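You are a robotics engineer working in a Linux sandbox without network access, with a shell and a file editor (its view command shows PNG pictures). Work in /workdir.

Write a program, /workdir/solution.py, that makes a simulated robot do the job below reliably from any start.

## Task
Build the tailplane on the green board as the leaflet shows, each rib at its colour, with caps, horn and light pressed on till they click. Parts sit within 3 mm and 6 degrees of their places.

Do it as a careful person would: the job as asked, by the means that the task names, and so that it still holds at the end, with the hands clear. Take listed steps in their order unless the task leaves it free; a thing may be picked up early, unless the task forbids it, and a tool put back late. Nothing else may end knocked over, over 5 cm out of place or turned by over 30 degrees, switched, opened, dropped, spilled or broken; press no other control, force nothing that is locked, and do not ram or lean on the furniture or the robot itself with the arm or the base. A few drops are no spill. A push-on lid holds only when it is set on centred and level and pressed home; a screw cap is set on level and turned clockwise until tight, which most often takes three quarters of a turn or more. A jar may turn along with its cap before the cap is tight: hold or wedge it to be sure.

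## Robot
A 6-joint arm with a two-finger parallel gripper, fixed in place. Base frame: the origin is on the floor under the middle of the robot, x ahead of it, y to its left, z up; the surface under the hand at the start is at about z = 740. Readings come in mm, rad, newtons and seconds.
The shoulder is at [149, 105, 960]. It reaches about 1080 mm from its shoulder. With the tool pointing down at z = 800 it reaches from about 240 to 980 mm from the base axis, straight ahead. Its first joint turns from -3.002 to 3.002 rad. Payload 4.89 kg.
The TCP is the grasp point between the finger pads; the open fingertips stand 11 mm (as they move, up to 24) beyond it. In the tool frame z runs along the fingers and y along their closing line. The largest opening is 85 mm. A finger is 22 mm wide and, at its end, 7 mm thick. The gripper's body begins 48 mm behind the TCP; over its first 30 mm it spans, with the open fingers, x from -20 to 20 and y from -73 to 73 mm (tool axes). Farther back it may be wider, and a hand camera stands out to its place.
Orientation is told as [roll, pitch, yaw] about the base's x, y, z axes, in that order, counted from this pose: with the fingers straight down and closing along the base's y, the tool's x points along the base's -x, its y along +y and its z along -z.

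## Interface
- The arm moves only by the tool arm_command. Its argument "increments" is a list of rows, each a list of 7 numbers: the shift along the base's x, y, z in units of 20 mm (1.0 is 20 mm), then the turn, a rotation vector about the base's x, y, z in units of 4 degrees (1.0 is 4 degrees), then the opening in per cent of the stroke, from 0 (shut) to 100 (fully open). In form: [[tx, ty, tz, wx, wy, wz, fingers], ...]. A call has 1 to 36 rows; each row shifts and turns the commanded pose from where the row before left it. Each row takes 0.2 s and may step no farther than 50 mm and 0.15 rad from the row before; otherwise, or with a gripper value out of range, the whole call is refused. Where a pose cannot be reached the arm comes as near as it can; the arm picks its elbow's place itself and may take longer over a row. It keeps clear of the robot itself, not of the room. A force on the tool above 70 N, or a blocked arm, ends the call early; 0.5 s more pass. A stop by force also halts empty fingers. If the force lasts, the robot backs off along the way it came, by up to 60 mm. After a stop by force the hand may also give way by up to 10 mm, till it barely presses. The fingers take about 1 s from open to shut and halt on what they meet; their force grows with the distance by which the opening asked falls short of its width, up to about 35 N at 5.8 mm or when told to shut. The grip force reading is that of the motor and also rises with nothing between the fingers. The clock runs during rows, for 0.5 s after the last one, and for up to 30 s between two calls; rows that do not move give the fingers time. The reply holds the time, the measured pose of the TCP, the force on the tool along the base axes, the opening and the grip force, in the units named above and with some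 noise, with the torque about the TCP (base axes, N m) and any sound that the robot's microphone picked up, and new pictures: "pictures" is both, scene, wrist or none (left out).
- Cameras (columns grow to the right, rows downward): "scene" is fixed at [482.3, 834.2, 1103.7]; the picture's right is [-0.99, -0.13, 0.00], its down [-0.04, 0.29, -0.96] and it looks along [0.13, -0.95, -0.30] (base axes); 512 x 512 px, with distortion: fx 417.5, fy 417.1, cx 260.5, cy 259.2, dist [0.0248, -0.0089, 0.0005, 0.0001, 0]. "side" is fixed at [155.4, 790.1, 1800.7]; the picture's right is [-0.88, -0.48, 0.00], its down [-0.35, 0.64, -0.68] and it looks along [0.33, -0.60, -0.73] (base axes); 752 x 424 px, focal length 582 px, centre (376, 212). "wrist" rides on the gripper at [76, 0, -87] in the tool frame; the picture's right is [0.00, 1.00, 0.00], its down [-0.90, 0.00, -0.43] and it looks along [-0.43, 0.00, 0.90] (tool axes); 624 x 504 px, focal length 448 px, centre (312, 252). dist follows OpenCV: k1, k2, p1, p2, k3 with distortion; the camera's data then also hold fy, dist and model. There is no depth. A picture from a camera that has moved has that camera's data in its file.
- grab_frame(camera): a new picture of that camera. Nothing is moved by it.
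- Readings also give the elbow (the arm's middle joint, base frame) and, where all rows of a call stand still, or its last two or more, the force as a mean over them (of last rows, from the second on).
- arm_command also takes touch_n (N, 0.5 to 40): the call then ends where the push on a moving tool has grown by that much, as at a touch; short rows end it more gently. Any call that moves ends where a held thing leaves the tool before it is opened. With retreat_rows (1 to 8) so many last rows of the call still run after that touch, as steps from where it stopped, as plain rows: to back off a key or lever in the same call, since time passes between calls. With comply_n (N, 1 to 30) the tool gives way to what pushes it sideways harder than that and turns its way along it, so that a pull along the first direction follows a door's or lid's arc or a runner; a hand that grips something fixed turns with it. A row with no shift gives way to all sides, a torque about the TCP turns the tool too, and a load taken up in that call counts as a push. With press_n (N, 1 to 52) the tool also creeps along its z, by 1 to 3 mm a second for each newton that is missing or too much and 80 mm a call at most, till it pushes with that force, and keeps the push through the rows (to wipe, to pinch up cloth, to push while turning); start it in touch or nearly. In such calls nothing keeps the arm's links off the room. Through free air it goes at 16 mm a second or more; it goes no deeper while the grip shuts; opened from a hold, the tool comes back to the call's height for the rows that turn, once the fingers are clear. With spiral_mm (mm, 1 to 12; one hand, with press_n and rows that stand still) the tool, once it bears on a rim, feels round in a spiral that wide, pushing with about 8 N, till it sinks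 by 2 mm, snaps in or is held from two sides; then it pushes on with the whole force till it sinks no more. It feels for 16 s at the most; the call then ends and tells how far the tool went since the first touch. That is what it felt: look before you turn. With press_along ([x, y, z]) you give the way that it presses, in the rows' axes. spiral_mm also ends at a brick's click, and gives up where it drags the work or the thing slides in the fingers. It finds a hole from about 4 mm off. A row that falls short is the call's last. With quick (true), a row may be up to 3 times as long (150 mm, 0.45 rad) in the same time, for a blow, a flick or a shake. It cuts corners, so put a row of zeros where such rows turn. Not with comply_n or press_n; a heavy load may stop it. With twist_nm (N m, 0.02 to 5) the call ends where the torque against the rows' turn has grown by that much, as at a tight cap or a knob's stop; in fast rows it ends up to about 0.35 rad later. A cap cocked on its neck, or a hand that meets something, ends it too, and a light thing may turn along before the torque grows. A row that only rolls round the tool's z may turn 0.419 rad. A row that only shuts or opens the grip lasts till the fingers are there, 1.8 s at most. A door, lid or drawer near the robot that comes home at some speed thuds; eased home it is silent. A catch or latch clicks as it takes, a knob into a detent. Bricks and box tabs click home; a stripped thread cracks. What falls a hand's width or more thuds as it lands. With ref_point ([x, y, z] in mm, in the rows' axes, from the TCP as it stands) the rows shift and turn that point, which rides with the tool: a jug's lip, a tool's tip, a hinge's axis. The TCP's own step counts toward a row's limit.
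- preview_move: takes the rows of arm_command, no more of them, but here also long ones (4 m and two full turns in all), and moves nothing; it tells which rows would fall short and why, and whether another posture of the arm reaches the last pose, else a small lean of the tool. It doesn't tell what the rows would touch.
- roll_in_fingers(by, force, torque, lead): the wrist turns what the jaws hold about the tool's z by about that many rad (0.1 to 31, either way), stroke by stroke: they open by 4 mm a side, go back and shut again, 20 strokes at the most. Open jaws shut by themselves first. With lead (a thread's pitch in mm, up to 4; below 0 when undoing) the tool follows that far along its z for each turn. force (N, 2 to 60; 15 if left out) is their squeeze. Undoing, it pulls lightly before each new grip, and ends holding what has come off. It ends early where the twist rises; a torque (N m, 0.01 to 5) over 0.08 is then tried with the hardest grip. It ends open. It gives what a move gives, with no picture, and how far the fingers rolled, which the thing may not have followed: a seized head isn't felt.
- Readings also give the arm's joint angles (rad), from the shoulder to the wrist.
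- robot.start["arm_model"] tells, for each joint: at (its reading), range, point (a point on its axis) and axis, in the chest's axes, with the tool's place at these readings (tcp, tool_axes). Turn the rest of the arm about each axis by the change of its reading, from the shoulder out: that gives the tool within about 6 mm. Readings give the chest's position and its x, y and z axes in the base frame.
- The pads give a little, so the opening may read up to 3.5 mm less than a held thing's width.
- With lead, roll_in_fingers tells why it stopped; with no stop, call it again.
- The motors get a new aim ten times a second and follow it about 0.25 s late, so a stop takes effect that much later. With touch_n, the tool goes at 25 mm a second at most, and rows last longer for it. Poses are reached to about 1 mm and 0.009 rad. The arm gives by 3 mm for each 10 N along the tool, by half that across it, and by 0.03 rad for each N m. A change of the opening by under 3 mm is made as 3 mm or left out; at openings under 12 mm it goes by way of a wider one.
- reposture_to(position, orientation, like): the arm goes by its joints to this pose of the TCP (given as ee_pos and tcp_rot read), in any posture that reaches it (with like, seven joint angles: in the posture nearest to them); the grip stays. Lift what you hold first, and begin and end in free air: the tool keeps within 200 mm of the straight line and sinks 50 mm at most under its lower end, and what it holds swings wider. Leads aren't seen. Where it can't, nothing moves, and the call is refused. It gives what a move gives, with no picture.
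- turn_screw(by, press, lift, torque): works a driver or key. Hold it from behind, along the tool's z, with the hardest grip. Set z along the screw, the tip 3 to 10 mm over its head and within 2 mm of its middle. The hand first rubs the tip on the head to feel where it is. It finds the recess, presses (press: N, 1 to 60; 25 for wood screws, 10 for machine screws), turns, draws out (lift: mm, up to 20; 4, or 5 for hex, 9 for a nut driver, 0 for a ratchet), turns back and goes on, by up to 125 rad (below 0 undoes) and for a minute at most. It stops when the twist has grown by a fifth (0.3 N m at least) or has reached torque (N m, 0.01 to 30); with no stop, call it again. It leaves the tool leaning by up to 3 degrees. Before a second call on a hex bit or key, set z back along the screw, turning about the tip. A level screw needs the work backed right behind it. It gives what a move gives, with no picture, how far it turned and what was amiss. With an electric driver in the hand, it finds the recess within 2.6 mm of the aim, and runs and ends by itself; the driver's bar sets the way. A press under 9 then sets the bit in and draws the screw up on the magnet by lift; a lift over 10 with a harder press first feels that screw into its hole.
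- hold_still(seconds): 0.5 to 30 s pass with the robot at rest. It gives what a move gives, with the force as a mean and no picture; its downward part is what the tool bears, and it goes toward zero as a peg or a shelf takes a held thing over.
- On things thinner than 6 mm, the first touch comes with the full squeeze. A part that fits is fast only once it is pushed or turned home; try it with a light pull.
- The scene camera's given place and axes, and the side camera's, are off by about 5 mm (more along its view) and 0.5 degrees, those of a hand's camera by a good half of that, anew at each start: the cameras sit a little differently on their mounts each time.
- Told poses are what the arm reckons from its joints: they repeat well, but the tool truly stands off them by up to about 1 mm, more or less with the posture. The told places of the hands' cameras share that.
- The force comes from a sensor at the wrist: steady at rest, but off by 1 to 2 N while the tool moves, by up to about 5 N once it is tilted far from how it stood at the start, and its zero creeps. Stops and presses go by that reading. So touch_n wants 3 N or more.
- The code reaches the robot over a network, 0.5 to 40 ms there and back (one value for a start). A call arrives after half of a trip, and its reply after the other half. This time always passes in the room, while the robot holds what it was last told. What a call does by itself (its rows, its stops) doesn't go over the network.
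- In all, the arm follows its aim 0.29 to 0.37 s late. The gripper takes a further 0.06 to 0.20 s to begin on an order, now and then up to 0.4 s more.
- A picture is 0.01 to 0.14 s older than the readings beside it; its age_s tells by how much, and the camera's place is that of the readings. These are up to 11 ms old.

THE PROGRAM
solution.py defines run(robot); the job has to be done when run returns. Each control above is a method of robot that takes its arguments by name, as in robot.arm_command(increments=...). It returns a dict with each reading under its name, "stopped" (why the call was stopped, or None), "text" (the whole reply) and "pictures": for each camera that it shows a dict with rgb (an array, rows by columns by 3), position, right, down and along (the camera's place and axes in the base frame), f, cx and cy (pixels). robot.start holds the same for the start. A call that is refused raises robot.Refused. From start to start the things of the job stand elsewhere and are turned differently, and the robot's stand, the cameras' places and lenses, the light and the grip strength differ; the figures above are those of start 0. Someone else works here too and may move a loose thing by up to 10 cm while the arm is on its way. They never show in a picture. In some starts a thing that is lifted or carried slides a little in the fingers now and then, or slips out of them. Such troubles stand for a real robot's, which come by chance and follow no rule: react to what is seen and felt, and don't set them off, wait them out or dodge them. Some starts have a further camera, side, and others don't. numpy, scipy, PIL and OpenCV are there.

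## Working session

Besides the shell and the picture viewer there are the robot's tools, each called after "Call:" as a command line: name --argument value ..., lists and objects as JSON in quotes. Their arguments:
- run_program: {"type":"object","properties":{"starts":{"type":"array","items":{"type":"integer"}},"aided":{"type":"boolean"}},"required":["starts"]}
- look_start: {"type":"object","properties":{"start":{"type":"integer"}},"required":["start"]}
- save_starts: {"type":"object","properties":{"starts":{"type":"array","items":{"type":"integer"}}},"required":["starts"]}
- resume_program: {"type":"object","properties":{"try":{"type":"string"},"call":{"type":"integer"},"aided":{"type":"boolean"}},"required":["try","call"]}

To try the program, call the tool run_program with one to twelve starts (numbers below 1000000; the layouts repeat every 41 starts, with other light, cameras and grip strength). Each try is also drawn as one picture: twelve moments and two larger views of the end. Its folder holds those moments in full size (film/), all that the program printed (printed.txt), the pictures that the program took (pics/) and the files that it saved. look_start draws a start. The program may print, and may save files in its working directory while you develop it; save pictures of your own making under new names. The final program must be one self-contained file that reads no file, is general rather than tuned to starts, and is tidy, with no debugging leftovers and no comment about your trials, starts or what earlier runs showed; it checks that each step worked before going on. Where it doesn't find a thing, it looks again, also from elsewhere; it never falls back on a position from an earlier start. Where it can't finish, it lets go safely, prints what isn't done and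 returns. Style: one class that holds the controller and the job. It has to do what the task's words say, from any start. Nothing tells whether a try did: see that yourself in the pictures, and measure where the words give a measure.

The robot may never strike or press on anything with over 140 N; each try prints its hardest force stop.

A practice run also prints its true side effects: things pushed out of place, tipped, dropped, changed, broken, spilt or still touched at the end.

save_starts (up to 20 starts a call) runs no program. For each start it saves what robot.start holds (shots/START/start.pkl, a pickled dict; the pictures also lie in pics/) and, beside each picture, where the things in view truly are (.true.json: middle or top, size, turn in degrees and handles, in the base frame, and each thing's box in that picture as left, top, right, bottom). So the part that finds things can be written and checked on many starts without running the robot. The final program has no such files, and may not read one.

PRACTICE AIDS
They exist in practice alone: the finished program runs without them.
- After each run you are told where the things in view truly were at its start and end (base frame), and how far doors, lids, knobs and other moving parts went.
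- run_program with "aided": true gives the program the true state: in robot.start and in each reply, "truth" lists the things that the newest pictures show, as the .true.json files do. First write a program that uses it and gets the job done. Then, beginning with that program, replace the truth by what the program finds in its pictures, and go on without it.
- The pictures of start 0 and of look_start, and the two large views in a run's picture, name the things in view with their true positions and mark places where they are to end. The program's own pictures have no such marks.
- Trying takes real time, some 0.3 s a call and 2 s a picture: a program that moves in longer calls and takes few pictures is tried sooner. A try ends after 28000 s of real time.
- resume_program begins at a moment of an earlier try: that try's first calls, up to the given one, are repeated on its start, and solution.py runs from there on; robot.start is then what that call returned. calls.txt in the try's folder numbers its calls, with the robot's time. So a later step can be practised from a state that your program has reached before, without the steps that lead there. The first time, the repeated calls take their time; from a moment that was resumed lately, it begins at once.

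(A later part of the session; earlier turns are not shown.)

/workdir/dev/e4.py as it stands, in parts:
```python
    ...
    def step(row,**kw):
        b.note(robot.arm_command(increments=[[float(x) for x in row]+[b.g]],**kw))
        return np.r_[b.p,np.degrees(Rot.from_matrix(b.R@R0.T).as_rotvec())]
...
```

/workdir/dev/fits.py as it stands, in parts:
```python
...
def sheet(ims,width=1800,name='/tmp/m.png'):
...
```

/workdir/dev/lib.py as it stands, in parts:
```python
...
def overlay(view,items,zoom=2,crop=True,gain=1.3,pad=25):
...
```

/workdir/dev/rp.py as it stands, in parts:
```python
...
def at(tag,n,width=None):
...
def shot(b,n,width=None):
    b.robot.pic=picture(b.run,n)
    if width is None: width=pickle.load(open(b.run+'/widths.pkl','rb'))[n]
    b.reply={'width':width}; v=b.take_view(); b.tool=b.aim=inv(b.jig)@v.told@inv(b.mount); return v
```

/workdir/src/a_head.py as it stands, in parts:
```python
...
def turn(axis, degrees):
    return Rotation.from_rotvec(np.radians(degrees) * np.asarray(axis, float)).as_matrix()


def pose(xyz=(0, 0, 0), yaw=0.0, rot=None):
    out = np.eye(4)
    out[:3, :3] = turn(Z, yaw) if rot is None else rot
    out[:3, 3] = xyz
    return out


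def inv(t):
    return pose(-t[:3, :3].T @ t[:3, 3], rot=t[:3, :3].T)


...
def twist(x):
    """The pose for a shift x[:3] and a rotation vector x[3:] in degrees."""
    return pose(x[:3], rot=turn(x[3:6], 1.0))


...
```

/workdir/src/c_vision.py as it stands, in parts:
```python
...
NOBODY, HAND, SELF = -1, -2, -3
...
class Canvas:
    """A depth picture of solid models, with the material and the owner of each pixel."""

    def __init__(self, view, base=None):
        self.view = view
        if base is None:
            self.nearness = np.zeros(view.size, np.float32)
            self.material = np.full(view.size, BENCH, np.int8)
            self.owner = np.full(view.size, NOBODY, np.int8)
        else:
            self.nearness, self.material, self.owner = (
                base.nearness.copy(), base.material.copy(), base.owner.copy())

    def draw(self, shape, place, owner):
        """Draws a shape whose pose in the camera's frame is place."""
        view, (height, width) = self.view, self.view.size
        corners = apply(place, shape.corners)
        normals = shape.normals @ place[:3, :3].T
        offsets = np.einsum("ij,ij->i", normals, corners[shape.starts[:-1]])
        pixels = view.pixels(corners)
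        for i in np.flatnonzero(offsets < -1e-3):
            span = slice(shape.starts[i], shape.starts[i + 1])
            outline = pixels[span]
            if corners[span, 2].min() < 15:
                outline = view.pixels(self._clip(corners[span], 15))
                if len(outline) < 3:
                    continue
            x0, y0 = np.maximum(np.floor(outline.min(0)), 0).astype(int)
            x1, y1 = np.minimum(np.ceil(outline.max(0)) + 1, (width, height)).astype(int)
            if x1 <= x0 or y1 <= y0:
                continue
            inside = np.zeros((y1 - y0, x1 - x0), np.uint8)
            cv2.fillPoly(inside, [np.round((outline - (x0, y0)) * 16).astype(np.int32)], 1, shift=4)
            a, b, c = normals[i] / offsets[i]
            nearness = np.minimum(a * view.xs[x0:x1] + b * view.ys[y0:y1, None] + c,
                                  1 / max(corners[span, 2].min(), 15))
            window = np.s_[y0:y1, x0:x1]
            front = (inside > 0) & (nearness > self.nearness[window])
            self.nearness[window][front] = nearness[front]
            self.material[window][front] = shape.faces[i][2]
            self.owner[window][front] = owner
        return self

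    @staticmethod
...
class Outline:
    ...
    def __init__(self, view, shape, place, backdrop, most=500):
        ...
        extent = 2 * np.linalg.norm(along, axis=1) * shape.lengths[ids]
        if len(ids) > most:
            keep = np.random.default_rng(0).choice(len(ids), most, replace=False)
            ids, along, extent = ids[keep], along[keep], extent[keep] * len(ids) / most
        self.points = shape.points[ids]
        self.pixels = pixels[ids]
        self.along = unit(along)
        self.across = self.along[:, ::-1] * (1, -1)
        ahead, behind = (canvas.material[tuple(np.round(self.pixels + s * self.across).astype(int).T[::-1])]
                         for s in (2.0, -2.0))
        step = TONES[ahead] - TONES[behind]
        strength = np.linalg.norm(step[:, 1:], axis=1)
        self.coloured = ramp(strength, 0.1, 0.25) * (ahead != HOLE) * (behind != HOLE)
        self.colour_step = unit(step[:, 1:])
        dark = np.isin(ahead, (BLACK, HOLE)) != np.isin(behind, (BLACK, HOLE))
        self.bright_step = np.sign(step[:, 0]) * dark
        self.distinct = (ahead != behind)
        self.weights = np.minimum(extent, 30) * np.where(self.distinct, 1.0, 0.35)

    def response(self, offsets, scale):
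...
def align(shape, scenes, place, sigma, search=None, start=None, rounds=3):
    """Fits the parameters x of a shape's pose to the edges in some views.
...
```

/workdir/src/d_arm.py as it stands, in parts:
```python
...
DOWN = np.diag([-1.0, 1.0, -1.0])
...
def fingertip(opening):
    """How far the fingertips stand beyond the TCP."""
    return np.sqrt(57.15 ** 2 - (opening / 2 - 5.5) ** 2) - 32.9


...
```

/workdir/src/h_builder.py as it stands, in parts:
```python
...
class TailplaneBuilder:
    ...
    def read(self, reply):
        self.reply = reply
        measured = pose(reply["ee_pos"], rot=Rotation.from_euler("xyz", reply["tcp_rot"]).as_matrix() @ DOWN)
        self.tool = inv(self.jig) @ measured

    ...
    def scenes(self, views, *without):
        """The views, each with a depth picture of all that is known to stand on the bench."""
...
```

View /tmp/m.png

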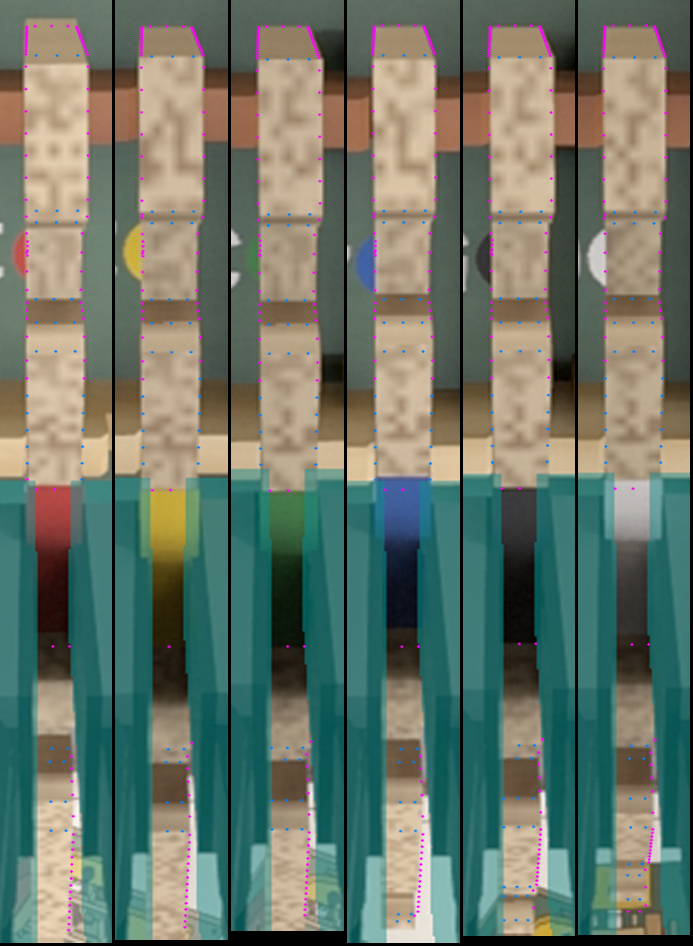

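```bash
cd /workdir && python - <<'EOF'
s=open('src/c_vision.py').read()
s=s.replace('''    """A depth picture of solid models, with the material and the owner of each pixel."""''','''    """A depth picture of solid models; each pixel has a material, an owner and a share of light from above."""''')
s=s.replace('''            self.owner = np.full(view.size, NOBODY, np.int8)
        else:
            self.nearness, self.material, self.owner = (
                base.nearness.copy(), base.material.copy(), base.owner.copy())
''','''            self.owner = np.full(view.size, NOBODY, np.int8)
            self.light = np.full(view.size, 100, np.int8)
        else:
            self.nearness, self.material, self.owner, self.light = (
                layer.copy() for layer in (base.nearness, base.material, base.owner, base.light))
''')
s=s.replace('''            self.owner[window][front] = owner
''','''            self.owner[window][front] = owner
            self.light[window][front] = 100 * max(normals[i] @ view.camera[2, :3], 0)
''')
s=s.replace('''        ahead, behind = (canvas.material[tuple(np.round(self.pixels + s * self.across).astype(int).T[::-1])]
                         for s in (2.0, -2.0))
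''','''        sides = [tuple(np.round(self.pixels + s * self.across).astype(int).T[::-1]) for s in (2.0, -2.0)]
        ahead, behind = (canvas.material[side] for side in sides)
        shading = canvas.light[sides[0]] - canvas.light[sides[1]]
        shaded = (ahead == behind) & (np.abs(shading) > 40)
''')
s=s.replace('''        self.bright_step = np.sign(step[:, 0]) * dark
        self.distinct = (ahead != behind)
        self.weights = np.minimum(extent, 30) * np.where(self.distinct, 1.0, 0.35)
''','''        self.bright_step = np.sign(step[:, 0]) * dark + np.sign(shading) * shaded
        self.distinct = (ahead != behind)
        self.weights = np.minimum(extent, 30) * np.select([self.distinct, shaded], [1.0, 0.6], 0.2)
''')
open('src/c_vision.py','w').write(s)
EOF
cd dev && cat > t11.py <<'EOF'
from rp import *
ims=[]
L=[(n,c+' rib',6.0,(8,0,19),DOWN) for n,c in ((76,'red'),(82,'red'),(102,'yellow'),(117,'green'),(132,'blue'),(137,'blue'),(144,'blue'),(159,'black'),(176,'white'),(182,'white'))]
L+=[(40,'main spar',8.8,(0,0,13),DOWN),(45,'main spar',8.8,(0,0,13),DOWN),(60,'hinge spar',8.8,(0,0,13),DOWN),(198,'root block',20,(20,0,25),DOWN),(217,'tip block',50.8,(4,-15.35,24),DOWN),(266,'elevator',48.8,(0,-1.2,3),DOWN),(317,'front stringer',10,(-100,0,2.5),DOWN),(283,'root cap',15.6,(0,0,4),DOWN),(300,'tip cap',15.6,(0,0,5.5),DOWN),(234,'root bracket',32,(-5,0,9.5),turn(Z,-90)@DOWN),(249,'tip bracket',32,(-5,0,8),turn(Z,-90)@DOWN)]
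for n,name,w,tip,R in L:
    b=at('011',n); v=shot(b,n,w); p=b.held=b.P[name]
    hold=pose(np.array(tip)+Z*fingertip(w),rot=R); b.in_hand=inv(hold)
    pads=pose(Z*(fingertip(w)-7)); camera,local=inv(v.camera)@b.tool@pads,inv(pads)@b.in_hand; sc=b.scenes([v]); out=[]; ms=[]; t0=time.time()
    for sig,se,st in (((1,.4,.5,.5,.3,.7),{0:2},0),((3,0.4,3,0.7,3,0.7),{0:2.5,2:2.5,4:3},1),((3,0.4,3,0.7,3,0.7),{0:2.5,2:2.5,4:3},4),((5,0.4,5,0.7,6,0.7),{0:10,2:8,4:12},3)):
        m=align(p.shape,sc,lambda x,_:camera@twist(x)@local,sig,se,start=(0,0,st,0,0,0),rounds=4); out.append('%5.1f %5.1f %5.1f (%.2f)'%(*m.x[[0,2,4]],m.support)); ms.append(m)
    print('%-14s'%name,' | '.join(out),'%.1fs'%(time.time()-t0))
    ims.append(overlay(v,max(ms,key=lambda m:m.support).outlines,1.5,pad=15)[::-1,::-1])
sheet(ims)
EOF
python t11.py
```

```text
red rib          0.6   0.1   0.1 (0.42) |   0.4   3.4   3.5 (0.69) |   0.4   3.4   3.5 (0.69) |   0.4   3.4   3.5 (0.70) 0.3s
red rib          0.8  -0.0   0.0 (0.45) |   0.5   3.1   2.5 (0.76) |   0.5   3.1   2.5 (0.68) |   0.4   3.3   2.6 (0.68) 0.4s
yellow rib       0.5  -0.2  -0.0 (0.66) |   0.5  -0.4  -0.1 (0.68) |   0.5  -0.4  -0.1 (0.66) |   0.5  -0.4  -0.1 (0.68) 0.2s
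green rib       -0.6  -0.5   0.0 (0.64) |  -0.5  -0.8   0.2 (0.64) |  -0.5  -0.8   0.2 (0.64) |  -0.5  -0.8   0.2 (0.65) 0.2s
blue rib         0.9  -0.1   0.1 (0.53) |   0.2   4.1   1.0 (0.65) |   0.2   4.1   1.0 (0.66) |   0.2   4.2   1.0 (0.66) 0.2s
blue rib         1.2  -0.2   0.1 (0.56) |   0.4   3.2   1.8 (0.69) |   0.4   3.3   1.9 (0.70) |   0.3   3.8   2.1 (0.68) 0.2s
blue rib         0.7  -0.1   0.0 (0.45) |   0.3   3.4   3.3 (0.74) |   0.3   3.4   3.3 (0.74) |   0.3   3.5   3.3 (0.74) 0.2s
black rib        0.0   0.1   0.1 (0.58) |   0.0   0.1   0.1 (0.58) |   0.0   0.1   0.1 (0.58) |   0.3  -1.0  -0.3 (0.58) 0.2s
white rib       -0.1  -0.1   0.2 (0.54) |  -0.2   1.8  -0.1 (0.59) |  -0.2   1.8  -0.1 (0.60) |  -0.2   1.8  -0.1 (0.59) 0.2s
white rib        0.2  -0.1   0.1 (0.50) |  -0.1   1.4   1.1 (0.65) |  -0.2   1.5   1.1 (0.64) |  -0.2   1.6   1.1 (0.63) 0.4s
main spar        1.2   0.1   0.0 (0.35) |   0.0   1.8   0.1 (0.42) |   0.0   1.8   0.1 (0.42) |   0.0   1.8   0.1 (0.42) 0.2s
main spar        0.9  -0.1   0.0 (0.35) |   0.0   1.7   0.1 (0.41) |   0.0   1.7   0.0 (0.42) |   0.0   1.8   0.1 (0.42) 0.3s
hinge spar       0.4  -0.2   0.0 (0.52) |  -0.1   0.3  -0.1 (0.47) |   0.2   1.6   2.4 (0.46) |  -0.1   0.3  -0.2 (0.47) 0.3s
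root block      -0.1  -0.4   0.1 (0.84) |   0.1  -1.1  -0.3 (0.87) |   0.1  -1.1  -0.3 (0.87) |   0.1  -1.2  -0.3 (0.87) 0.2s
tip block        0.5   0.2   0.0 (0.38) |   0.4   1.6   2.4 (0.59) |   0.4   1.5   2.4 (0.59) |   0.4   1.9   3.1 (0.60) 0.8s
elevator        -0.3   0.7  -0.0 (0.80) |  -0.4   1.0  -0.2 (0.80) |  -0.4   1.0  -0.2 (0.80) |  -0.4   1.0  -0.2 (0.80) 0.3s
front stringer   0.0  -0.0   0.0 (0.42) |   1.2  -2.8   2.9 (0.69) |   0.5  -0.9   3.0 (0.60) |   9.3  -3.8   4.5 (0.52) 0.2s
root cap         0.8   0.2   0.0 (0.55) |   0.6   0.4  -0.0 (0.55) |   0.6   0.4  -0.0 (0.55) |   0.7   0.4  -0.3 (0.55) 0.2s
tip cap          0.2   0.0   0.0 (0.53) |  -0.1   0.5  -0.1 (0.50) |  -0.2   0.5  -0.2 (0.50) |  -2.1   3.0  -1.9 (0.74) 0.2s
root bracket     0.6  -0.1  -0.1 (0.15) |  -0.6   1.4  -2.3 (0.20) |  -0.5   1.3  -2.2 (0.20) |  -3.6   5.2  -5.7 (0.21) 0.2s
tip bracket     -0.6  -0.0  -0.0 (0.23) |  -0.5   0.1  -2.5 (0.25) |  -0.5   0.1  -2.5 (0.25) |  -0.6   0.1  -2.6 (0.25) 0.2s
```

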